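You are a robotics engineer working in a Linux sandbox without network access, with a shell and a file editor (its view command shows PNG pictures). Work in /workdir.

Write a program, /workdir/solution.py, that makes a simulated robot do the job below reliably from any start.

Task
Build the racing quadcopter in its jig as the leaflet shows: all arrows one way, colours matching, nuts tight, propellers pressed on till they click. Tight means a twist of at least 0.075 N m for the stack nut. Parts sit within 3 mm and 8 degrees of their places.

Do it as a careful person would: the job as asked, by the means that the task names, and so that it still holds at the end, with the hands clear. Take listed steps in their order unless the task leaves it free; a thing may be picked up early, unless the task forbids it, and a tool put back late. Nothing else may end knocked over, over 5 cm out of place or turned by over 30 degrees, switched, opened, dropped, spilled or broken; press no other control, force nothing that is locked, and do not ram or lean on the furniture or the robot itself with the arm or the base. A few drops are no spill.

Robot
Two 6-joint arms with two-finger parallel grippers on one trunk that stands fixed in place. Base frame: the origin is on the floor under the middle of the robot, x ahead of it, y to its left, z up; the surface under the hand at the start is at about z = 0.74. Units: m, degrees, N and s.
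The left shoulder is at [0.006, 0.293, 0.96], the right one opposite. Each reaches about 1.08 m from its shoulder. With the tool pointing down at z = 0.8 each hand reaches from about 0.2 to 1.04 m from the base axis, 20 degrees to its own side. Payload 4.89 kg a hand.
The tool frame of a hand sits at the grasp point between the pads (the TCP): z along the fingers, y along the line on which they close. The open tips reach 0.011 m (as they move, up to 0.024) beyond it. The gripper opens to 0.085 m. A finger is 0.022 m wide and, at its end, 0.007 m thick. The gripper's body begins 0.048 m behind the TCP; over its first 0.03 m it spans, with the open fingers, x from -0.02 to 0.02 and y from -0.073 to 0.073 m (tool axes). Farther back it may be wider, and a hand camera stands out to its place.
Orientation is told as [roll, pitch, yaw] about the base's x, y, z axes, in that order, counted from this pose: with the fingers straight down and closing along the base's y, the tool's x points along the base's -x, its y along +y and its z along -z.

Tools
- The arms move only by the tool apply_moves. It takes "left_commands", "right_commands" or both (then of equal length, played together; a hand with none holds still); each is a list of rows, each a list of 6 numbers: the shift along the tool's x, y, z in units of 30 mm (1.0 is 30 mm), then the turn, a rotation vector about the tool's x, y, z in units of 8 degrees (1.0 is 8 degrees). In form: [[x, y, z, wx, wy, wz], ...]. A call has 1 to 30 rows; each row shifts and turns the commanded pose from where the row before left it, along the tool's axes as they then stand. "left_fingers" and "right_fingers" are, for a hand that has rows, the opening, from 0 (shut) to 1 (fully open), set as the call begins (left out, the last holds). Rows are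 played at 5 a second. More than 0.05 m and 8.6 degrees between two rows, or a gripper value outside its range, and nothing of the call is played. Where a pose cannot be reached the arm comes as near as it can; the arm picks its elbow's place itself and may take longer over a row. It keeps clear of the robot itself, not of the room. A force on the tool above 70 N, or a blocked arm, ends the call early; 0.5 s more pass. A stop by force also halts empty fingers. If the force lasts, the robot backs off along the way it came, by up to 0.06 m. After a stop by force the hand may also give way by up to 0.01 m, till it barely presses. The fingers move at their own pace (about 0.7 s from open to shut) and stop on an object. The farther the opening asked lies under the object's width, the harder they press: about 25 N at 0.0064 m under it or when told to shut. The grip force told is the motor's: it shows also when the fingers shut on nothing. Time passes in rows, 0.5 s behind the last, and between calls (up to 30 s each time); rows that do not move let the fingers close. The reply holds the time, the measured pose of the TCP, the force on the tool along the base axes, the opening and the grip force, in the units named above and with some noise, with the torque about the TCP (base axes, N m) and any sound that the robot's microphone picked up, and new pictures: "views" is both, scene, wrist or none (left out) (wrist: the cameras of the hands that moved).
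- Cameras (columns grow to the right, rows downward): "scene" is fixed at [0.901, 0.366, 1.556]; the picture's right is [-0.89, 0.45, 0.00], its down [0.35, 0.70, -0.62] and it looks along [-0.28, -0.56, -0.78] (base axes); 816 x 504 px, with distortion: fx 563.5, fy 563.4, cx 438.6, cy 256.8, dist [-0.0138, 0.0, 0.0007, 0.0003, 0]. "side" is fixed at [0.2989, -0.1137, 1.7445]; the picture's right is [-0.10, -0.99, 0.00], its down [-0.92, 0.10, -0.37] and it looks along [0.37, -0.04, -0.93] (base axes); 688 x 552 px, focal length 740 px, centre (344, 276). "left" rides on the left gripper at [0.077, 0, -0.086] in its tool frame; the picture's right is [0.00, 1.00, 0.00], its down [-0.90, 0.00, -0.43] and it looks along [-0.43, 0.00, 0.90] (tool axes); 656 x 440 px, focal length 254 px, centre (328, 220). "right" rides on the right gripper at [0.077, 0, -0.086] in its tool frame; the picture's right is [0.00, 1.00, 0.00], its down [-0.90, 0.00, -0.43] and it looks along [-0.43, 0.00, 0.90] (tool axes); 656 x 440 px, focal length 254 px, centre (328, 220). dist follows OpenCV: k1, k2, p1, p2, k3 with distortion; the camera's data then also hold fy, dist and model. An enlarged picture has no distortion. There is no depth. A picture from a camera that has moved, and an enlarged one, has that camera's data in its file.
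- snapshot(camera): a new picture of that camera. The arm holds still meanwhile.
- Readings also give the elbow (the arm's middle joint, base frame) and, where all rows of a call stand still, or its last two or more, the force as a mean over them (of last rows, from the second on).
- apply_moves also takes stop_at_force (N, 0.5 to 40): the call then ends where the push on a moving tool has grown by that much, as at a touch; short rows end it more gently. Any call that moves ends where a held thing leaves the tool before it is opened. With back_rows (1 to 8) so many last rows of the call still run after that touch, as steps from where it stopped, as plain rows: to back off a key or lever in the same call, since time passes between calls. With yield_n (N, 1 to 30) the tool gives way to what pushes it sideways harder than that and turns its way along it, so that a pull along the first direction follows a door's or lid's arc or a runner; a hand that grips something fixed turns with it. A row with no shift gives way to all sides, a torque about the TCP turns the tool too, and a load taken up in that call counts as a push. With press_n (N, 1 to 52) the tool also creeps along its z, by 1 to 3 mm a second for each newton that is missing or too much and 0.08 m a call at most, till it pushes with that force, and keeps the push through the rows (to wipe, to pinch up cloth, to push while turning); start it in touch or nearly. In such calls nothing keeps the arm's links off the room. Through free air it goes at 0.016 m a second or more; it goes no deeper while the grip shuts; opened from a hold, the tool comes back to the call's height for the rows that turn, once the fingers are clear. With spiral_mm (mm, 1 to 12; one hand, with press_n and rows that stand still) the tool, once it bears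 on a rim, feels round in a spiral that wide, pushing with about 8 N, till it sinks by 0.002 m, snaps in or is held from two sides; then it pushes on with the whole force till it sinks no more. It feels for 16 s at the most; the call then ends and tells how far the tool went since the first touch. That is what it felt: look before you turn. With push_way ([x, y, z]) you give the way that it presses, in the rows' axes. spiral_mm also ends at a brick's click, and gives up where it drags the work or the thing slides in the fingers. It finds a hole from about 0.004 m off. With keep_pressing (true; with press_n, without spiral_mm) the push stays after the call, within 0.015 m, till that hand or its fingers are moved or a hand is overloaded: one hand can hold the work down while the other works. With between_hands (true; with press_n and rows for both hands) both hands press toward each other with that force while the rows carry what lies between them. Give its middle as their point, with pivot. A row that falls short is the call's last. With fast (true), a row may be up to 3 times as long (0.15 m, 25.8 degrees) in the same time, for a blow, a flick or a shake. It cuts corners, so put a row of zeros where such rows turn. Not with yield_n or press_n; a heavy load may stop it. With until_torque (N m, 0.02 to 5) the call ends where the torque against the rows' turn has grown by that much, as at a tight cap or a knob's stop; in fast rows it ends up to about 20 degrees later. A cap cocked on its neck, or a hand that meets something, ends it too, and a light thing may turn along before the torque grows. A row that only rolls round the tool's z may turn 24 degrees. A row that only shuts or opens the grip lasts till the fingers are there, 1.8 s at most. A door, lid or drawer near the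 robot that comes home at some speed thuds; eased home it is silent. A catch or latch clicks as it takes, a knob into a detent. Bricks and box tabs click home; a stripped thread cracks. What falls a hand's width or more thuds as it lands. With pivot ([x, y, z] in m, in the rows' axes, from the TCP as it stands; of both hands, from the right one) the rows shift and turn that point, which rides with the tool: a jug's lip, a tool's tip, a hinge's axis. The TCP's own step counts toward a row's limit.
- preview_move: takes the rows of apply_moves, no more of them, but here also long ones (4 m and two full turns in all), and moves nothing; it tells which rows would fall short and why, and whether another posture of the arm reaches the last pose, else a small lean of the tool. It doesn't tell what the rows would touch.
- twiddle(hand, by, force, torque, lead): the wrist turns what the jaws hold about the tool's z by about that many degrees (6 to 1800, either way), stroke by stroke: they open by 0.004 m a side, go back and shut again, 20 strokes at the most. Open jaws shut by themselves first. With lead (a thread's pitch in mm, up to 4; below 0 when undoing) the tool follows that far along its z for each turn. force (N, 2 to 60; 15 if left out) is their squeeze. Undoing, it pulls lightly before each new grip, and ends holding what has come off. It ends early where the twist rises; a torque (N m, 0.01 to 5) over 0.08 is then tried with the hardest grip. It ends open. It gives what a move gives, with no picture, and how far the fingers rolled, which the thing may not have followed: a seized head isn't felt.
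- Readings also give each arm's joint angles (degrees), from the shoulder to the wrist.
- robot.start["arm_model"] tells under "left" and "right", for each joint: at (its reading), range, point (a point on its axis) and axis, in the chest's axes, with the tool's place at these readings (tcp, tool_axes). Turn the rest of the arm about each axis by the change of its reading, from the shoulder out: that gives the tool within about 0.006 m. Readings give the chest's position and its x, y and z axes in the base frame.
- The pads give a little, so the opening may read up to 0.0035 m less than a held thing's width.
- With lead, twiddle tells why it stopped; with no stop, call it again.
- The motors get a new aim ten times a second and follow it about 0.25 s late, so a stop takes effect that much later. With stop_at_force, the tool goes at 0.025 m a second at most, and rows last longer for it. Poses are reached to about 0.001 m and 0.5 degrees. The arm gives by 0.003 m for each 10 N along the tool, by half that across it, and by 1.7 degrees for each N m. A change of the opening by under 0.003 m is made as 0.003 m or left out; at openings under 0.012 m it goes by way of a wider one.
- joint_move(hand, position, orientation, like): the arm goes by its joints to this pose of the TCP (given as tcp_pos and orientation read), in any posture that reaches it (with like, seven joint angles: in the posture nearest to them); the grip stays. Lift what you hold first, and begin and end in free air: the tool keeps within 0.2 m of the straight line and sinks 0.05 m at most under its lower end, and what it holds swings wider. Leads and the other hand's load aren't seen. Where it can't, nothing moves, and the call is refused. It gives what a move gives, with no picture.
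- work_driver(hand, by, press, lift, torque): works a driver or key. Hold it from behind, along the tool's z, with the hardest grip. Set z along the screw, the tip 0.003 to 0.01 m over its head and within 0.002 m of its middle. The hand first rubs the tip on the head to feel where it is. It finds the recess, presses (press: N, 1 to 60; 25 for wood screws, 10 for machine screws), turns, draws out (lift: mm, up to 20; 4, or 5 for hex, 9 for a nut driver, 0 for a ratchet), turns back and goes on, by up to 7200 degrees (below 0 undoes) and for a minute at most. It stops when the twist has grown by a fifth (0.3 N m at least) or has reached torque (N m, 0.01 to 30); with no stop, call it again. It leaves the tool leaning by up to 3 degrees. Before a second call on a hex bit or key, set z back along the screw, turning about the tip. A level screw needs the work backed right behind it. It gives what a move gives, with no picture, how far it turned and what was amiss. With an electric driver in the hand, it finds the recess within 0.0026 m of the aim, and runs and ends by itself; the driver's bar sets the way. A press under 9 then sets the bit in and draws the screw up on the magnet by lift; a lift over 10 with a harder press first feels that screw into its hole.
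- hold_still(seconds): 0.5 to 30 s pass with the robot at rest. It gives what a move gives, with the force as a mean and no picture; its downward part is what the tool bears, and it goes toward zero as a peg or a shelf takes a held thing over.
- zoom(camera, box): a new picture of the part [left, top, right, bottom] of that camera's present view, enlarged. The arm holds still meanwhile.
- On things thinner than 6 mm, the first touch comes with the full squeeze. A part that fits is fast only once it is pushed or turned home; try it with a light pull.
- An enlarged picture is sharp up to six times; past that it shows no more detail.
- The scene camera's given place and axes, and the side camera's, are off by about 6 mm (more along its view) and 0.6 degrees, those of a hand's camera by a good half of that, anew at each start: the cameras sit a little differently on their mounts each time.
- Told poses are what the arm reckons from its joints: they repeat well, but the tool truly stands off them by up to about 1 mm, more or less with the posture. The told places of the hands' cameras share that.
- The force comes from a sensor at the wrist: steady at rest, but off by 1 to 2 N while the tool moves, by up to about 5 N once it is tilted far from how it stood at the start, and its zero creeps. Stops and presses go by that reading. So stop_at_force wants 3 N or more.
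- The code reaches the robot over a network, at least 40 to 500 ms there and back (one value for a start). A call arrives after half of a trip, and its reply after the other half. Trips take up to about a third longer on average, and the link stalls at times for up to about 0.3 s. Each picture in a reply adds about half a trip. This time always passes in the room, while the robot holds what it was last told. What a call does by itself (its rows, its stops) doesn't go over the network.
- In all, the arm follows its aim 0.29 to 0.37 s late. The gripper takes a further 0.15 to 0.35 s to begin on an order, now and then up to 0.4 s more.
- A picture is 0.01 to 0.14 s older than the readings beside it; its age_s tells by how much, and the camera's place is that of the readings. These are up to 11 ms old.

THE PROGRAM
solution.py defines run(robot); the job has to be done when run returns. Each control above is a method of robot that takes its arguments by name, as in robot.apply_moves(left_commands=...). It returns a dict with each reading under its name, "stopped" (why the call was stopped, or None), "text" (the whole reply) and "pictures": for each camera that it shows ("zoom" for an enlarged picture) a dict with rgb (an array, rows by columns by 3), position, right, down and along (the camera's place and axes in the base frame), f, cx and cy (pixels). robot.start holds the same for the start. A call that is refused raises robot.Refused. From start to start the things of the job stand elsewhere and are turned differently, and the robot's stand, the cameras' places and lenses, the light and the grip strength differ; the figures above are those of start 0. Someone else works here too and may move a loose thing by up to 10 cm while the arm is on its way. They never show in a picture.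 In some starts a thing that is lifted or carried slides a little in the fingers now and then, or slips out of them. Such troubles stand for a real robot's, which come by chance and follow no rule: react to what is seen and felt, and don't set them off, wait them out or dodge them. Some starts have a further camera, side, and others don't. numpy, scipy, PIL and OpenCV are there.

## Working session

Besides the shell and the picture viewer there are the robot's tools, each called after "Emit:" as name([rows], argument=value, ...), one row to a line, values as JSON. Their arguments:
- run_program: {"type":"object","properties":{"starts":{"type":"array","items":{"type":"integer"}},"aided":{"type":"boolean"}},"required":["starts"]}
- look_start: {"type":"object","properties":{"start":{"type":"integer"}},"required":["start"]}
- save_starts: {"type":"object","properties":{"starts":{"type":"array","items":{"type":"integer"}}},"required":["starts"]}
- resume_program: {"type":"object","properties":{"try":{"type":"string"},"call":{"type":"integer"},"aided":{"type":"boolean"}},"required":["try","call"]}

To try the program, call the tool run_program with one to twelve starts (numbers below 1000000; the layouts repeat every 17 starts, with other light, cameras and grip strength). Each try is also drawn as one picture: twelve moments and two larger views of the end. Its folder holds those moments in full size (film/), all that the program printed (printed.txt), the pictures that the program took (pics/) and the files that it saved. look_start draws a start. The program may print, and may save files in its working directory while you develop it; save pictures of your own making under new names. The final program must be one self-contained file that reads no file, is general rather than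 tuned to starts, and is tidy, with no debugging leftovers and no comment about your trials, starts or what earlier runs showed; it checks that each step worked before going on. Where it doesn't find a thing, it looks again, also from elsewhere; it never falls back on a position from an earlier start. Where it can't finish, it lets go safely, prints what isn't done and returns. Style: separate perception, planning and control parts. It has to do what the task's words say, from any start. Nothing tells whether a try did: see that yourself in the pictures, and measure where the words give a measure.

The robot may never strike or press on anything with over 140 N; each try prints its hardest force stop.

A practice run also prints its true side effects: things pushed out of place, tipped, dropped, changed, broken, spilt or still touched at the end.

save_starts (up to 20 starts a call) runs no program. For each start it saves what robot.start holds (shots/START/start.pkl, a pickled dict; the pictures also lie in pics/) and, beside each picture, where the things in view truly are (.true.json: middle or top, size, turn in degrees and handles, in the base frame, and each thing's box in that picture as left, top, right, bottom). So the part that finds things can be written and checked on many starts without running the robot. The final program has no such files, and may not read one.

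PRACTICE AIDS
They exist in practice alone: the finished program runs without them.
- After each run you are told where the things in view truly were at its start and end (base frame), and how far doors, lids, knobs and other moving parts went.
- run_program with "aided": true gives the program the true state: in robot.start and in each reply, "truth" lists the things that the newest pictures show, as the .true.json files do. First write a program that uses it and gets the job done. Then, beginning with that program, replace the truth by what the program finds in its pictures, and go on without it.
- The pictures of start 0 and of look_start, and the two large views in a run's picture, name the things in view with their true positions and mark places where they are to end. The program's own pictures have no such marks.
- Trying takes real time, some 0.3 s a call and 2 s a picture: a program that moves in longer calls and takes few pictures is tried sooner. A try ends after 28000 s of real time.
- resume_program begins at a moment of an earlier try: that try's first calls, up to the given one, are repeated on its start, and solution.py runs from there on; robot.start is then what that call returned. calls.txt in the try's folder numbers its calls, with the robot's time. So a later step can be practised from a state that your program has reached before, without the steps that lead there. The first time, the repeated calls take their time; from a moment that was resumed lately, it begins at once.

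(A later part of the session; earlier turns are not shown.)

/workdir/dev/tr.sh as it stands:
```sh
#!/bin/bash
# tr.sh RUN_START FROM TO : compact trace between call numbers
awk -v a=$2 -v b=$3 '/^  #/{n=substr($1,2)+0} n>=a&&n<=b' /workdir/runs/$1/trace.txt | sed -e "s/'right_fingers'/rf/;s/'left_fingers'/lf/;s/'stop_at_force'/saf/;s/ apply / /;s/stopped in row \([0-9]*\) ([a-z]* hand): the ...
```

Emit:
run_program(starts=[14,15,1,3,11,13], aided=true)

```text
start 14: the program ran to its end; ended at 556 s after 269 calls; force stops 0; side effects: none; picture: runs/022_start14/film.png
truly, at the start (base frame, m): bottom plate middle [0.836, -0.092, 0.766], turned -100.0 degrees; motor arm middle [0.577, 0.167, 0.755], turned 8.0 degrees; spacer sleeve middle [0.895, 0.045, 0.746], turned -40.0 degrees; motor arm middle [0.687, 0.056, 0.755], turned 64.0 degrees; spacer sleeve middle [0.547, -0.137, 0.746], turned -14.0 degrees; motor arm middle [0.714, -0.045, 0.755], turned -5.0 degrees; spacer sleeve middle [0.847, 0.012, 0.746], turned 102.0 degrees; motor arm middle [0.816, 0.097, 0.755], turned 119.0 degrees; spacer sleeve middle [0.612, -0.315, 0.746], turned -146.0 degrees; speed controller middle [0.792, -0.222, 0.744], turned 87.0 degrees; flight controller middle [0.773, -0.328, 0.746], turned -112.0 degrees; top plate middle [0.77, -0.427, 0.747], turned -108.0 degrees; push-on propeller middle [0.439, -0.238, 0.746], turned 79.0 degrees; stack nut middle [0.516, -0.083, 0.746], turned -100.0 degrees; push-on propeller middle [0.604, -0.358, 0.746], turned -100.0 degrees; stack nut middle [0.698, -0.546, 0.746], turned -118.0 degrees
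truly, at the end (base frame, m):

start 15: the program ran to its end; ended at 251 s after 129 calls; force stops 0; side effects: none; picture: runs/022_start15/film.png
truly, at the start (base frame, m): bottom plate middle [0.859, -0.057, 0.766], turned -117.0 degrees; motor arm middle [0.755, -0.03, 0.755], turned 86.0 degrees; spacer sleeve middle [0.521, -0.126, 0.746], turned 28.0 degrees; motor arm middle [0.693, 0.072, 0.755], turned -85.0 degrees; spacer sleeve middle [0.471, -0.143, 0.746], turned 174.0 degrees; motor arm middle [0.877, 0.082, 0.755], turned 163.0 degrees; spacer sleeve middle [0.639, 0.084, 0.746], turned 139.0 degrees; motor arm middle [0.474, 0.089, 0.755], turned 116.0 degrees; spacer sleeve middle [0.456, -0.09, 0.746], turned -3.0 degrees; speed controller middle [0.772, -0.477, 0.744], turned 126.0 degrees; flight controller middle [0.804, -0.326, 0.746], turned -106.0 degrees; top plate middle [0.612, -0.39, 0.747], turned 90.0 degrees; push-on propeller middle [0.696, -0.377, 0.746], turned -172.0 degrees; stack nut middle [0.426, -0.232, 0.746], turned -109.0 degrees; push-on propeller middle [0.463, -0.523, 0.746], turned -17.0 degrees; stack nut middle [0.785, -0.146, 0.746], turned -147.0 degrees
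truly, at the end (base frame, m): bottom plate middle [0.859, -0.057, 0.766], turned -117.0 degrees; motor arm middle [0.755, -0.03, 0.755], turned 86.0 degrees; spacer sleeve middle [0.456, -0.017, 0.746], turned -59.0 degrees; motor arm middle [0.693, 0.072, 0.755], turned -85.0 degrees; spacer sleeve middle [0.471, -0.143, 0.746], turned 174.0 degrees; motor arm middle [0.877, 0.082, 0.755], turned 163.0 degrees; spacer sleeve middle [0.639, 0.084, 0.746], turned 139.0 degrees; motor arm middle [0.474, 0.089, 0.755], turned 116.0 degrees; spacer sleeve middle [0.456, -0.09, 0.746], turned -3.0 degrees; speed controller middle [0.568, 0.094, 0.744], turned 68.0 degrees; flight controller middle [0.804, -0.326, 0.746], turned -106.0 degrees; top plate middle [0.612, -0.39, 0.747], turned 90.0 degrees; push-on propeller middle [0.696, -0.377, 0.746], turned -172.0 degrees; stack nut middle [0.522, -0.045, 0.748], turned 146.0 degrees; push-on propeller middle [0.463, -0.523, 0.746], turned -17.0 degrees; stack nut middle [0.785, -0.146, 0.746], turned -147.0 degrees
Not finished: the right arm was stopped on its way: stopped in row 2 (right hand): the arm was blocked (forearm on something outside); the commanded pose is now the measured one.

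start 1: the program ran to its end; ended at 423 s after 272 calls; force stops 0; side effects: racer nut3 on the floor; picture: runs/022_start1/film.png
truly, at the start (base frame, m): bottom plate middle [0.884, -0.107, 0.766], turned -96.0 degrees; motor arm middle [0.564, 0.095, 0.755], turned -77.0 degrees; spacer sleeve middle [0.659, 0.242, 0.746], turned 144.0 degrees; motor arm middle [0.849, 0.163, 0.755], turned -174.0 degrees; spacer sleeve middle [0.634, -0.007, 0.746], turned -85.0 degrees; motor arm middle [0.935, 0.064, 0.755], turned -64.0 degrees; spacer sleeve middle [0.701, 0.027, 0.746], turned -37.0 degrees; motor arm middle [0.802, -0.022, 0.755], turned -70.0 degrees; spacer sleeve middle [0.639, -0.037, 0.746], turned 121.0 degrees; speed controller middle [0.878, -0.219, 0.744], turned -103.0 degrees; flight controller middle [0.573, -0.286, 0.746], turned -39.0 degrees; top plate middle [0.786, -0.434, 0.747], turned 79.0 degrees; push-on propeller middle [0.81, -0.322, 0.746], turned -59.0 degrees; stack nut middle [0.565, -0.142, 0.746], turned -52.0 degrees; push-on propeller middle [0.495, -0.429, 0.746], turned -172.0 degrees; stack nut middle [0.693, -0.32, 0.746], turned -59.0 degrees
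truly, at the end (base frame, m): bottom plate middle [0.714, -0.184, 0.788], turned -103.0 degrees; motor arm middle [0.825, -0.202, 0.749], turned -69.0 degrees; spacer sleeve middle [0.758, -0.23, 0.755], turned -88.0 degrees; motor arm middle [0.849, 0.163, 0.755], turned -174.0 degrees; spacer sleeve middle [0.731, -0.256, 0.755], turned -98.0 degrees; motor arm middle [0.935, 0.064, 0.755], turned -64.0 degrees; spacer sleeve middle [0.399, -0.134, 0.746], turned 145.0 degrees; motor arm middle [0.629, -0.182, 0.77], turned -176.0 degrees; spacer sleeve middle [0.794, -0.234, 0.755], turned 109.0 degrees; speed controller middle [0.88, -0.218, 0.744], turned -103.0 degrees; flight controller middle [0.725, -0.177, 0.82], turned -93.0 degrees; top plate middle [0.784, -0.196, 0.764], turned -95.0 degrees; push-on propeller middle [0.81, -0.322, 0.746], turned -59.0 degrees; stack nut middle [0.743, -0.201, 0.823], turned -67.0 degrees; push-on propeller middle [0.495, -0.429, 0.746], turned -172.0 degrees; stack nut middle [0.718, -0.153, 0.823], turned -33.0 degrees

start 3: the program ran to its end; ended at 619 s after 376 calls; force stops 0; side effects: none; picture: runs/022_start3/film.png
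truly, at the start (base frame, m): bottom plate middle [0.623, 0.028, 0.766], turned -83.0 degrees; motor arm middle [0.558, 0.289, 0.755], turned -124.0 degrees; spacer sleeve middle [0.52, -0.137, 0.746], turned 152.0 degrees; motor arm middle [0.715, 0.027, 0.755], turned -93.0 degrees; spacer sleeve middle [0.719, 0.189, 0.746], turned -95.0 degrees; motor arm middle [1.003, 0.085, 0.755], turned -179.0 degrees; spacer sleeve middle [0.808, -0.115, 0.746], turned 179.0 degrees; motor arm middle [0.796, 0.07, 0.755], turned 92.0 degrees; spacer sleeve middle [0.553, -0.058, 0.746], turned -105.0 degrees; speed controller middle [0.79, -0.212, 0.744], turned -99.0 degrees; flight controller middle [0.685, -0.336, 0.746], turned -162.0 degrees; top plate middle [0.78, -0.38, 0.747], turned -91.0 degrees; push-on propeller middle [0.363, -0.294, 0.746], turned -159.0 degrees; stack nut middle [0.467, -0.144, 0.746], turned 67.0 degrees; push-on propeller middle [0.752, -0.545, 0.746], turned -131.0 degrees; stack nut middle [0.75, -0.32, 0.746], turned -169.0 degrees
truly, at the end (base frame, m): bottom plate middle [0.664, -0.184, 0.788], turned -103.0 degrees; motor arm middle [0.698, -0.235, 0.78], turned -58.0 degrees; spacer sleeve middle [0.667, -0.494, 0.746], turned 141.0 degrees; motor arm middle [0.611, -0.215, 0.78], turned -148.0 degrees; spacer sleeve middle [0.635, -0.356, 0.746], turned 160.0 degrees; motor arm middle [0.63, -0.128, 0.78], turned 122.0 degrees; spacer sleeve middle [0.598, -0.146, 0.755], turned -31.0 degrees; motor arm middle [0.717, -0.147, 0.78], turned 32.0 degrees; spacer sleeve middle [0.651, -0.167, 0.776], turned -128.0 degrees; speed controller middle [0.79, -0.212, 0.744], turned -99.0 degrees; flight controller middle [0.665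, -0.16, 0.789], turned -108.0 degrees; top plate middle [0.736, -0.212, 0.756], turned -75.0 degrees; push-on propeller middle [0.722, -0.246, 0.775], turned 123.0 degrees; stack nut middle [0.61, -0.323, 0.748], turned -65.0 degrees; push-on propeller middle [0.719, -0.103, 0.76], turned 12.0 degrees; stack nut middle [0.617, -0.111, 0.776], turned -170.0 degrees

start 11: the program ran to its end; ended at 197 s after 107 calls; force stops 0; side effects: none; picture: runs/022_start11/film.png
truly, at the start (base frame, m): bottom plate middle [0.897, -0.18, 0.766], turned -96.0 degrees; motor arm middle [0.582, 0.019, 0.755], turned 54.0 degrees; spacer sleeve middle [0.669, 0.05, 0.746], turned -114.0 degrees; motor arm middle [0.781, 0.013, 0.755], turned 174.0 degrees; spacer sleeve middle [0.746, -0.091, 0.746], turned 87.0 degrees; motor arm middle [0.931, -0.007, 0.755], turned 176.0 degrees; spacer sleeve middle [0.767, -0.412, 0.746], turned 178.0 degrees; motor arm middle [0.953, 0.107, 0.755], turned 171.0 degrees; spacer sleeve middle [0.628, -0.153, 0.746], turned -67.0 degrees; speed controller middle [0.848, -0.319, 0.744], turned -101.0 degrees; flight controller middle [0.854, -0.425, 0.746], turned -106.0 degrees; top plate middle [0.882, -0.631, 0.747], turned -168.0 degrees; push-on propeller middle [0.551, -0.304, 0.746], turned 98.0 degrees; stack nut middle [0.576, -0.521, 0.746], turned 122.0 degrees; push-on propeller middle [0.456, -0.378, 0.746], turned 105.0 degrees; stack nut middle [0.588, -0.575, 0.746], turned -35.0 degrees
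truly, at the end (base frame, m): bottom plate middle [0.713, -0.283, 0.792], turned -104.0 degrees; motor arm middle [0.582, 0.019, 0.755], turned 54.0 degrees; spacer sleeve middle [0.669, 0.05, 0.746], turned -114.0 degrees; motor arm middle [0.781, 0.013, 0.755], turned 174.0 degrees; spacer sleeve middle [0.746, -0.091, 0.746], turned 87.0 degrees; motor arm middle [0.931, -0.007, 0.755], turned 176.0 degrees; spacer sleeve middle [0.767, -0.412, 0.746], turned 178.0 degrees; motor arm middle [0.953, 0.107, 0.755], turned 171.0 degrees; spacer sleeve middle [0.628, -0.153, 0.746], turned -67.0 degrees; speed controller middle [0.848, -0.319, 0.744], turned -101.0 degrees; flight controller middle [0.854, -0.425, 0.746], turned -106.0 degrees; top plate middle [0.882, -0.631, 0.747], turned -168.0 degrees; push-on propeller middle [0.551, -0.304, 0.746], turned 98.0 degrees; stack nut middle [0.576, -0.521, 0.746], turned 122.0 degrees; push-on propeller middle [0.456, -0.378, 0.746], turned 105.0 degrees; stack nut middle [0.588, -0.575, 0.746], turned -35.0 degrees
Not finished: the bottom plate does not go onto its seat.

start 13: the program ran to its end; ended at 261 s after 155 calls; force stops 0; side effects: none; picture: runs/022_start13/film.png
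truly, at the start (base frame, m): bottom plate middle [0.849, -0.108, 0.766], turned -98.0 degrees; motor arm middle [0.702, 0.132, 0.755], turned 73.0 degrees; spacer sleeve middle [0.615, 0.2, 0.746], turned 47.0 degrees; motor arm middle [0.476, -0.078, 0.755], turned -53.0 degrees; spacer sleeve middle [0.696, -0.036, 0.746], turned -107.0 degrees; motor arm middle [0.833, 0.07, 0.755], turned 101.0 degrees; spacer sleeve middle [0.619, 0.031, 0.746], turned 35.0 degrees; motor arm middle [0.482, 0.072, 0.755], turned -32.0 degrees; spacer sleeve middle [0.773, -0.036, 0.746], turned -154.0 degrees; speed controller middle [0.825, -0.222, 0.744], turned -89.0 degrees; flight controller middle [0.771, -0.387, 0.746], turned -80.0 degrees; top plate middle [0.377, -0.35, 0.747], turned -40.0 degrees; push-on propeller middle [0.455, -0.241, 0.746], turned 176.0 degrees; stack nut middle [0.777, -0.497, 0.746], turned 72.0 degrees; push-on propeller middle [0.584, -0.332, 0.746], turned 90.0 degrees; stack nut middle [0.489, -0.402, 0.746], turned 7.0 degrees
truly, at the end (base frame, m): bottom plate middle [0.81, -0.16, 0.77], turned -125.0 degrees; motor arm middle [0.702, 0.132, 0.755], turned 73.0 degrees; spacer sleeve middle [0.615, 0.2, 0.746], turned 47.0 degrees; motor arm middle [0.476, -0.078, 0.755], turned -53.0 degrees; spacer sleeve middle [0.696, -0.036, 0.746], turned -107.0 degrees; motor arm middle [0.833, 0.07, 0.755], turned 101.0 degrees; spacer sleeve middle [0.619, 0.031, 0.746], turned 35.0 degrees; motor arm middle [0.482, 0.072, 0.755], turned -32.0 degrees; spacer sleeve middle [0.773, -0.036, 0.746], turned -154.0 degrees; speed controller middle [0.825, -0.222, 0.744], turned -89.0 degrees; flight controller middle [0.771, -0.387,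 0.746], turned -80.0 degrees; top plate middle [0.377, -0.35, 0.747], turned -40.0 degrees; push-on propeller middle [0.455, -0.241, 0.746], turned 176.0 degrees; stack nut middle [0.777, -0.497, 0.746], turned 72.0 degrees; push-on propeller middle [0.584, -0.332, 0.746], turned 90.0 degrees; stack nut middle [0.489, -0.402, 0.746], turned 7.0 degrees
Not finished: the bottom plate could not be fitted.
```

```bash
cd /workdir; dev/tr.sh 022_start11 77 92 150; echo; dev/tr.sh 022_start13 76 104 150
```

```text
  #77 pic35 right f=509.7
CONFIRM bottom plate [-1.24,0.24,0.03,-0.81,0.0,0.0] share 0.88
  #78 t=152.3 r 2  p=[893.9,-215.7,795.6] o=[0.0,0.0,-97.1] F=[0.3,-0.9,0.8] w=28.7
  #79 t=154.6 r 6 {saf: 5.0} p=[893.2,-216.8,773.3] o=[0.0,0.0,-97.1] F=[0.3,-0.9,0.6] w=28.7
  #80 t=156.8 r 4 {rf: 0.0} p=[893.2,-216.7,773.2] o=[0.0,0.1,-97.1] F=[0.6,-0.7,0.5] w=21.3
  #81 pic36 right f=402.8
HELD bottom plate [-0.08,-0.27,-0.01,-0.07,0.0,0.0] share 0.90
  #82 t=159.3 r 2  p=[893.3,-216.8,809.5] o=[0.0,0.0,-97.1] F=[0.7,-0.6,-1.4] w=21.3
  #83 t=162.0 r 8  p=[707.2,-321.2,815.0] o=[1.1,0.0,-104.5] F=[9.1,-1.4,-0.1] w=23.1
  #84 pic37 right f=409.3
HELD bottom plate [-0.37,-1.44,0.48,1.37,-0.12,0.41] share 0.23
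TARGET jig [-0.21,0.11,0.05,-0.01,0.0,0.0] share 0.90
  #85 t=164.1 r 2  p=[705.6,-321.7,807.5] o=[0.5,0.2,-102.8] F=[5.5,-6.5,8.4] w=24.1
  #86 t=165.6 r 2  p=[706.3,-318.4,802.1] o=[-0.9,0.2,-102.4] F=[6.6,-2.6,6.4] w=20.6
  #87 t=167.0 r 2  p=[704.9,-319.8,802.5] o=[0.0,-0.2,-102.9] F=[5.8,-0.5,2.5] w=20.6
  #88 t=168.5 r 2  p=[705.0,-320.0,802.4] o=[-0.3,-0.2,-103.1] F=[4.5,-1.0,1.4] w=20.6
  #89 t=170.0 r 3 {saf: 8.0} p=[705.0,-320.1,802.4] o=[-0.4,-0.3,-103.2] F=[1.9,-0.4,1.9] w=20.6 TOUCH3
DEPTH bottom plate [0.24,-0.99,7.76,-0.1,-0.4,-0.4]
  #90 t=171.5 r 2  p=[704.6,-319.3,814.1] o=[-0.5,0.3,-102.6] F=[0.8,-0.9,-0.8] w=20.6
  #91 pic38 right f=417.8
HELD bottom plate [0.33,0.66,-2.95,-0.98,0.88,-0.02] share 0.41
TARGET jig [0.24,-0.19,0.06,-0.0,0.0,0.0] share 0.94
  #92 t=173.8 r 2  p=[705.9,-319.5,803.7] o=[0.1,0.2,-103.0] F=[1.4,-0.9,0.3] w=20.6

  #76 t=127.3 r 20 {rf: 0.341} p=[843.0,-145.4,826.0] o=[-0.5,-0.3,-98.9] F=[-0.1,0.2,1.3] w=29.2
  #77 pic35 right f=522.1
CONFIRM bottom plate [-0.94,0.75,-0.01,0.28,0.0,0.0] share 0.88
  #78 t=128.9 r 2  p=[843.6,-144.1,795.4] o=[0.5,0.1,-98.3] F=[0.4,0.4,0.8] w=29.2
  #79 t=130.9 r 6 {saf: 5.0} p=[843.8,-144.2,773.4] o=[0.5,0.1,-98.3] F=[0.3,0.5,0.2] w=29.2
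  #80 t=132.8 r 4 {rf: 0.0} p=[843.9,-144.2,773.3] o=[0.1,-0.2,-98.3] F=[-0.2,0.3,0.6] w=20.7
  #81 pic36 right f=424.1
HELD bottom plate [0.2,-0.27,-0.02,0.14,-0.0,0.0] share 0.87
  #82 t=134.7 r 2  p=[843.9,-144.4,808.9] o=[0.1,-0.3,-98.3] F=[0.2,0.5,-0.7] w=20.7
  #83 t=136.3 r 7  p=[715.2,-195.2,809.5] o=[0.4,0.3,-101.5] F=[0.4,0.1,-0.1] w=0.0 stopped in row 5 (right hand): the held thing left the tool; the c
  #84 pic37 right f=520.2
SEAT bottom plate [-1.0,0.81,0.44,-0.11,-0.67,0.04] share 0.10
  #85 t=140.1 r 14 {rf: 1.0} p=[725.3,-157.0,942.3] o=[-0.1,9.0,-0.1] F=[-0.1,0.6,0.6] w=85.1
  #86 pic38 right f=408.5
  #87 t=142.2 r 5 {rf: 1.0} p=[845.6,-156.7,942.2] o=[-0.1,9.0,-0.2] F=[0.4,0.8,0.9] w=85.1
  #88 pic39 right f=408.1
  #89 t=148.7 r 17 {rf: 0.341} p=[784.1,-187.5,827.8] o=[-0.1,0.1,-125.6] F=[-0.4,0.2,0.8] w=29.6
  #90 pic40 right f=529.1
CONFIRM bottom plate [0.21,1.36,0.0,2.58,0.0,0.0] share 0.40
  #91 t=153.3 r 17 {rf: 1.0} p=[809.5,-155.8,942.0] o=[-0.1,8.9,0.1] F=[0.0,0.7,-0.5] w=84.7
  #92 pic41 right f=407.2
  #93 t=155.0 r 3 {rf: 1.0} p=[878.5,-174.5,986.4] o=[-0.1,-2.8,0.1] F=[-0.4,0.1,0.1] w=84.7
  #94 pic42 right f=424.3
  #95 t=159.7 r 8 {rf: 0.341} p=[829.6,-124.4,828.1] o=[0.2,-0.2,57.0] F=[-0.8,0.6,-0.2] w=29.6
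  #96 pic43 right f=527.6
CONFIRM bottom plate [0.08,-0.63,0.0,-0.13,0.0,0.0] share 0.35
  #97 t=162.6 r 9 {rf: 1.0} p=[810.2,-156.8,942.4] o=[0.2,8.8,-0.1] F=[0.1,0.8,-0.6] w=85.1
  #98 pic44 right f=407.0
  #99 t=164.2 r 3 {rf: 1.0} p=[878.9,-176.2,987.1] o=[-0.2,-2.8,0.0] F=[-0.4,1.0,0.2] w=85.1
  #100 pic45 right f=425.4
  #101 t=170.6 r 16 {rf: 0.341} p=[789.8,-189.8,827.6] o=[0.0,0.1,-121.0] F=[-0.2,0.4,0.9] w=28.9
  #102 pic46 right f=529.8
CONFIRM bottom plate [2.05,-0.57,0.0,0.67,0.0,0.0] share 0.39
  #103 t=175.1 r 17 {rf: 1.0} p=[811.9,-156.1,941.4] o=[0.1,9.0,0.4] F=[0.4,0.4,-1.2] w=85.1
  #104 pic47 right f=407.0
```

```bash
cd /workdir && dev/tr.sh 022_start15 118 130 230; grep -E "^(FLIP|SEEN|MISSED|NOPLAN|SLIP)" runs/022_start14/trace.txt | sed 's/, /,/g'; grep -c leant runs/022_start*/trace.txt
```

```text
  #118 pic44 right f=416.4
FLIP speed controller [775.5,-483.85,764.11,126.2,32.28,23.62] [548.81,131.44,769.4,-116.33,57.36,-28.39] 104
  #119 t=225.8 r 21 {rf: 0.824} p=[774.4,-484.8,807.0] o=[-0.2,-40.1,126.2] F=[1.5,1.5,1.0] w=70.5
  #120 t=226.9 r 1  p=[775.0,-483.6,806.0] o=[-0.1,-40.0,126.0] F=[1.3,0.4,0.4] w=70.5
  #121 t=228.1 r 2  p=[775.5,-483.9,776.5] o=[-0.1,-40.0,126.1] F=[1.3,0.2,1.3] w=70.5
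  #122 t=229.7 r 4 {saf: 4.0} p=[775.4,-483.9,763.9] o=[-0.1,-40.0,126.5] F=[1.1,1.0,0.3] w=70.5
  #123 t=231.8 r 4 {rf: 0.0} p=[775.5,-484.0,764.2] o=[-0.1,-40.0,126.6] F=[1.3,1.2,0.6] w=54.1
  #124 t=233.1 r 2  p=[775.7,-484.3,801.6] o=[-0.1,-40.0,126.6] F=[0.8,1.1,0.5] w=54.1
  #125 t=240.0 r 30  p=[598.0,2.9,819.7] o=[44.4,36.6,-50.2] F=[1.5,1.6,-1.0] w=54.1
  #126 t=242.5 r 8  p=[550.8,132.6,807.5] o=[0.3,63.8,-116.0] F=[1.9,1.4,0.0] w=54.1
  #127 t=244.7 r 2  p=[549.0,132.2,799.5] o=[0.5,63.8,-115.8] F=[1.7,2.4,-1.2] w=54.1 the right forearm leant on something,up to 31 N stops so far: 1 stopped in row 2 (right hand): the arm was blocked (forearm on something outside
  #128 t=245.8 r 1  p=[549.2,132.1,808.1] o=[0.4,63.8,-115.8] F=[2.2,1.8,-0.6] w=54.1 stops so far: 1
  #129 t=251.3 r 23 {rf: 1.0} p=[399.5,-419.7,1100.0] o=[0.1,-0.1,0.0] F=[0.5,0.6,-0.9] w=85.3 stops so far: 1
real 224
FLIP stack nut [425.05,-304.81,768.84,-165.0,-2.59,9.66] [470.9,-163.23,764.0,144.19,-37.45,-51.9] 74
SEEN AS UPRIGHT stack nut 0.63
FLIP spacer sleeve [618.03,-312.98,766.51,-165.0,0.0,0.0] [607.86,-448.25,764.36,-17.11,18.83,61.17] 64
FLIP speed controller [787.88,-221.76,765.27,-3.56,-1.86,-29.94] [546.26,7.15,771.03,-124.87,49.23,-34.3] 90
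FLIP top plate [747.28,-420.3,764.95,-18.47,-12.67,-37.94] [554.07,1.43,785.23,-99.87,66.99,-11.66] 108
FLIP flight controller [773.82,-324.03,769.98,-112.3,-27.76,11.38] [716.04,-392.39,772.13,144.61,-34.75,-48.91] 90
NOPLAN red propeller None
FLIP stack nut [523.34,-83.33,768.84,-180.0,-0.0,10.0] [685.13,190.69,765.6,164.61,-15.92,-57.85] 70
FLIP stack nut [707.3,185.38,768.3,164.29,0.0,0.0] [688.68,189.62,765.81,164.61,-15.92,-57.85] 150
SEEN AS UPRIGHT stack nut 0.79
NOPLAN red motor arm None
FLIP blue propeller [595.92,-355.95,768.39,-10.33,-7.17,-39.35] [615.11,-345.21,793.37,22.61,-27.68,66.47] 112
SEEN AS UPRIGHT blue propeller 0.99
FLIP stack nut [529.69,-459.33,768.84,-180.0,-0.0,10.0] [522.47,-341.98,764.08,-161.05,20.78,-60.53] 74
FLIP stack nut [546.84,-341.68,768.67,-161.04,-3.25,9.46] [524.45,-341.38,764.48,-161.05,20.78,-60.53] 164
MISSED stack nut None
SEEN AS UPRIGHT stack nut 0.92
NOPLAN bottom plate None
runs/022_start1/trace.txt:0
runs/022_start11/trace.txt:0
runs/022_start13/trace.txt:0
runs/022_start14/trace.txt:4
runs/022_start15/trace.txt:1
runs/022_start3/trace.txt:0
```

```bash
cd /workdir; wc -l src/*.py; ls dev; ls runs | tail -20
```

```text
   15 src/00_head.py
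   71 src/10_geometry.py
  124 src/15_robot.py
   86 src/20_outline.py
  253 src/25_parts.py
  157 src/30_edges.py
   41 src/35_measure.py
  147 src/40_search.py
  155 src/45_room.py
  170 src/50_plan.py
   95 src/55_plan_stray.py
  134 src/60_hand.py
  137 src/70_scout.py
   36 src/75_rescue.py
  261 src/80_build.py
 1882 total
build.py
dv.py
e1.py
e10.py
e11.py
e12.py
e2.py
e3.py
e4.py
e5.py
e6.py
e7.py
e8.py
e9.py
ex.py
exp_base.py
g1.py
g2.py
g3.py
jigP.pkl
lib.py
t_plan.py
t_search.py
tr.sh
trace.py
x_ids.py
x_pile.py
x_survey.py
019_start11
019_start2
019_start3
019_start7
020_start13
020_start14
020_start15
020_start16
020_start2
020_start7
021_start11
021_start2
021_start3
021_start7
022_start1
022_start11
022_start13
022_start14
022_start15
022_start3
```

```bash
cd /workdir; cat src/00_head.py src/10_geometry.py src/15_robot.py
```

```text
"""Builds the racing quadcopter in its jig, step by step as the leaflet shows.

The hand cameras are calibrated on the jig and survey the table. The right hand fits every
part; a part that it cannot take as it lies is first moved to a free spot by either hand.
Parts are found by fitting their outlines to the edges in the pictures.
"""
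import copy
import itertools
import math
from collections import namedtuple
from functools import cached_property, lru_cache

import cv2
import numpy as np
from scipy.spatial.transform import Rotation
# ======================================================================================
# Geometry: poses are 4 x 4 matrices, lengths are in mm and angles in degrees
# ======================================================================================

def pose(x=0.0, y=0.0, z=0.0, yaw=0.0):
    c, s = math.cos(math.radians(yaw)), math.sin(math.radians(yaw))
    return np.array([[c, -s, 0, x], [s, c, 0, y], [0, 0, 1, z], [0, 0, 0, 1.0]])


def nudge(step):
    """The pose of a shift (first three numbers) and a rotation vector (last three)."""
    result = np.eye(4)
    result[:3, :3] = cv2.Rodrigues(np.radians(np.asarray(step[3:], float)))[0]
    result[:3, 3] = step[:3]
    return result


def leaning(angle):
    return nudge([0.0, 0.0, 0.0, 0.0, angle, 0.0])


def step_of(frame):
    """The inverse of nudge."""
    turn = Rotation.from_matrix(frame[:3, :3]).as_rotvec(degrees=True)
    return np.concatenate([frame[:3, 3], turn])


def inverse(frame):
    result = np.eye(4)
    result[:3, :3] = frame[:3, :3].T
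    result[:3, 3] = -frame[:3, :3].T @ frame[:3, 3]
    return result


def apply(frame, points):
    return np.asarray(points, float) @ frame[:3, :3].T + frame[:3, 3]


def yaw_of(frame):
    return math.degrees(math.atan2(frame[1, 0] - frame[0, 1], frame[0, 0] + frame[1, 1]))


def tilt_of(frame):
    return math.degrees(math.acos(np.clip(frame[2, 2], -1, 1)))


def wrap(angle):
    return (angle + 180.0) % 360.0 - 180.0


def raised(frame, height):
    return pose(z=height) @ frame


def levelled(frame, z):
    return pose(frame[0, 3], frame[1, 3], z, yaw_of(frame))


def apart(a, b):
    """The level distance between two poses."""
    return float(np.hypot(*(a[:2, 3] - b[:2, 3])))


def unit(vectors):
    return vectors / np.maximum(np.linalg.norm(vectors, axis=-1, keepdims=True), 1e-9)


def spiral(count):
    """Points spread evenly over a level disc of radius one, from its middle outward."""
    turns, radii = 2.4 * np.arange(count), np.sqrt(np.linspace(0.0, 1.0, count))
    return np.stack([radii * np.cos(turns), radii * np.sin(turns), np.zeros(count)], 1)
# ======================================================================================
# The robot's shape
# ======================================================================================

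FULL_OPENING = 85.0
MOST_ROWS = 30
ROW_UNITS = np.array([-1 / 30, 1 / 30, -1 / 30, -1 / 8, 1 / 8, -1 / 8])
PICTURE_SIZE = np.array([656, 440])
FOCAL_LENGTH = 253.8
CAMERA = np.array([[0.0, 0.9026, 0.4305, -76.75], [1.0, 0.0, 0.0, 0.0],
                   [0.0, 0.4305, -0.9026, 86.4], [0.0, 0.0, 0.0, 1.0]])


def tip_depth(opening):
    """How far the finger tips reach beyond the grasp point."""
    return math.sqrt(57.15 ** 2 - (opening / 2 - 5.0) ** 2) - 32.4


def box(x0, x1, y0, y1, z0, z1):
    low, high = np.array([x0, y0, z0], float), np.array([x1, y1, z1], float)
    return (low + high) / 2, np.abs(high - low) / 2


def placed_boxes(frame, boxes):
    return [(frame @ pose(*middle), half) for middle, half in boxes]


def finger_boxes(opening, grow=0.0):
    """Boxes round the fingers and their links, in the hand's axes."""
    inner, tip = opening / 2, -tip_depth(opening)
    boxes = []
    for sign in (1, -1):
        boxes += [box(-11, 11, sign * inner, sign * (inner + 6.6), tip, tip + 38),
                  box(-8, 8, sign * (inner + 6), sign * (inner + 13), tip + 6, tip + 38),
                  box(-14, 14, sign * inner, sign * (inner + 32), tip + 39, tip + 62),
                  box(-20, 20, sign * min(inner, 8), sign * max(inner + 32, 66), tip + 62, 100)]
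    return [(middle, half + grow) for middle, half in boxes]


def skin(boxes, gap):
    """Points on the faces of boxes, at most gap apart."""
    points = []
    for middle, half in boxes:
        steps = [np.linspace(-1, 1, math.ceil(2 * size / gap) + 1) for size in half]
        grid = np.stack(np.meshgrid(*steps), -1).reshape(-1, 3)
        points.append(middle + half * grid[np.abs(grid).max(1) == 1])
    return np.concatenate(points)


@lru_cache(maxsize=None)
def hand_skin(opening):
    """Points all over a hand and its camera, in the hand's axes."""
    fingers = finger_boxes(opening)
    body = [box(-38, 56, -43, 43, 76, 160), box(-104, -38, -17, 17, 78, 140)]
    return np.concatenate([skin(fingers[0::4] + fingers[1::4], 4.5), skin(fingers[2::4], 7.0),
                           skin(fingers[3::4] + body, 17.0)])


class Arm:
    """What an arm can reach, from the robot's own arm model."""

    ROLL_RANGE = 165.0
    GIRTH = 48.0 * unit(skin([box(-1, 1, -1, 1, -1, 1)], 1.0))

    def __init__(self, model, chest):
        points = 1000.0 * (np.array(model["point"]) + chest)
        across = np.array(model["axis"][1])
        tcp = 1000.0 * (np.array(model["tcp"]) + chest)

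        def in_plane(vector):
            return float(np.linalg.norm(vector - (vector @ across) * across))

        self.base = points[0]
        self.offset = float((points[6] - points[0]) @ across)
        self.upper, self.fore = in_plane(points[3] - points[1]), in_plane(points[4] - points[3])
        self.wrist = in_plane(points[6] - points[5]) / math.sqrt(2.0)
        self.tool = self.wrist + float(np.linalg.norm(tcp - points[6]))

    def heading(self, frame):
        """The way that the arm's plane points while the hand is at frame."""
        x, y, _ = frame[:3, 3] + self.tool * frame[:3, 2] - self.base
        aside = math.asin(np.clip(self.offset / math.hypot(x, y), -1, 1))
        return math.degrees(math.atan2(y, x) - aside)

    def roll(self, frame):
        return wrap(yaw_of(frame) - self.heading(frame))

    def wrist_joints(self, frame):
        """The arm's plane, and in its axes the two joints between the hand and the forearm."""
        plane = pose(*self.base, self.heading(frame))
        hand = inverse(plane) @ frame
        outer = hand[:3, 3] + self.tool * hand[:3, 2]
        return plane, outer, outer - self.wrist * unit(np.cross([0.0, 1.0, 0.0], hand[:3, 2]))

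    def spare(self, frame):
        """How much farther the arm could stretch at this pose; below zero it is out of reach."""
        stretch = math.hypot(*self.wrist_joints(frame)[2][::2])
        return min(self.upper + self.fore - 6.0 - stretch, stretch - 135.0)

    def links(self, frame):
        """Points round the wrist and the forearm while the hand is at frame."""
        plane, outer, inner = self.wrist_joints(frame)
        stretch = math.hypot(inner[0], inner[2])
        bend = (self.upper ** 2 + stretch ** 2 - self.fore ** 2) / (2 * self.upper * stretch)
        rise = math.atan2(inner[2], inner[0]) + math.acos(np.clip(bend, -1, 1))
        elbow = self.upper * np.array([math.cos(rise), 0.0, math.sin(rise)])
        joints = [apply(inverse(plane) @ frame, [0, 0, 160.0]), outer, inner, inner * [1, 0, 1], elbow]
        spine = np.concatenate([np.linspace(a, b, 5) for a, b in zip(joints, joints[1:])])
        return apply(plane, (spine[:, None] + self.GIRTH).reshape(-1, 3))

    def reaches(self, frame, spare=0.0):
        return self.spare(frame) > spare and abs(self.roll(frame)) < self.ROLL_RANGE

    def path(self, start, goal, stride):
        """Poses from start to goal, with the wrist rolling the way that its joint allows."""
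        def parts(frame):
            lean = frame @ pose(yaw=-yaw_of(frame))
            return np.append(step_of(lean), self.heading(frame) + self.roll(frame))

        a, b = parts(start), parts(goal)
        turn = np.linalg.norm(b[3:6] - a[3:6]) + abs(b[6] - a[6])
        count = max(1, math.ceil(np.linalg.norm(b[:3] - a[:3]) / stride), math.ceil(turn / 8.0))
        between = [a + (b - a) * (index + 1) / count for index in range(count)]
        return [nudge(values[:6]) @ pose(yaw=values[6]) for values in between]
```

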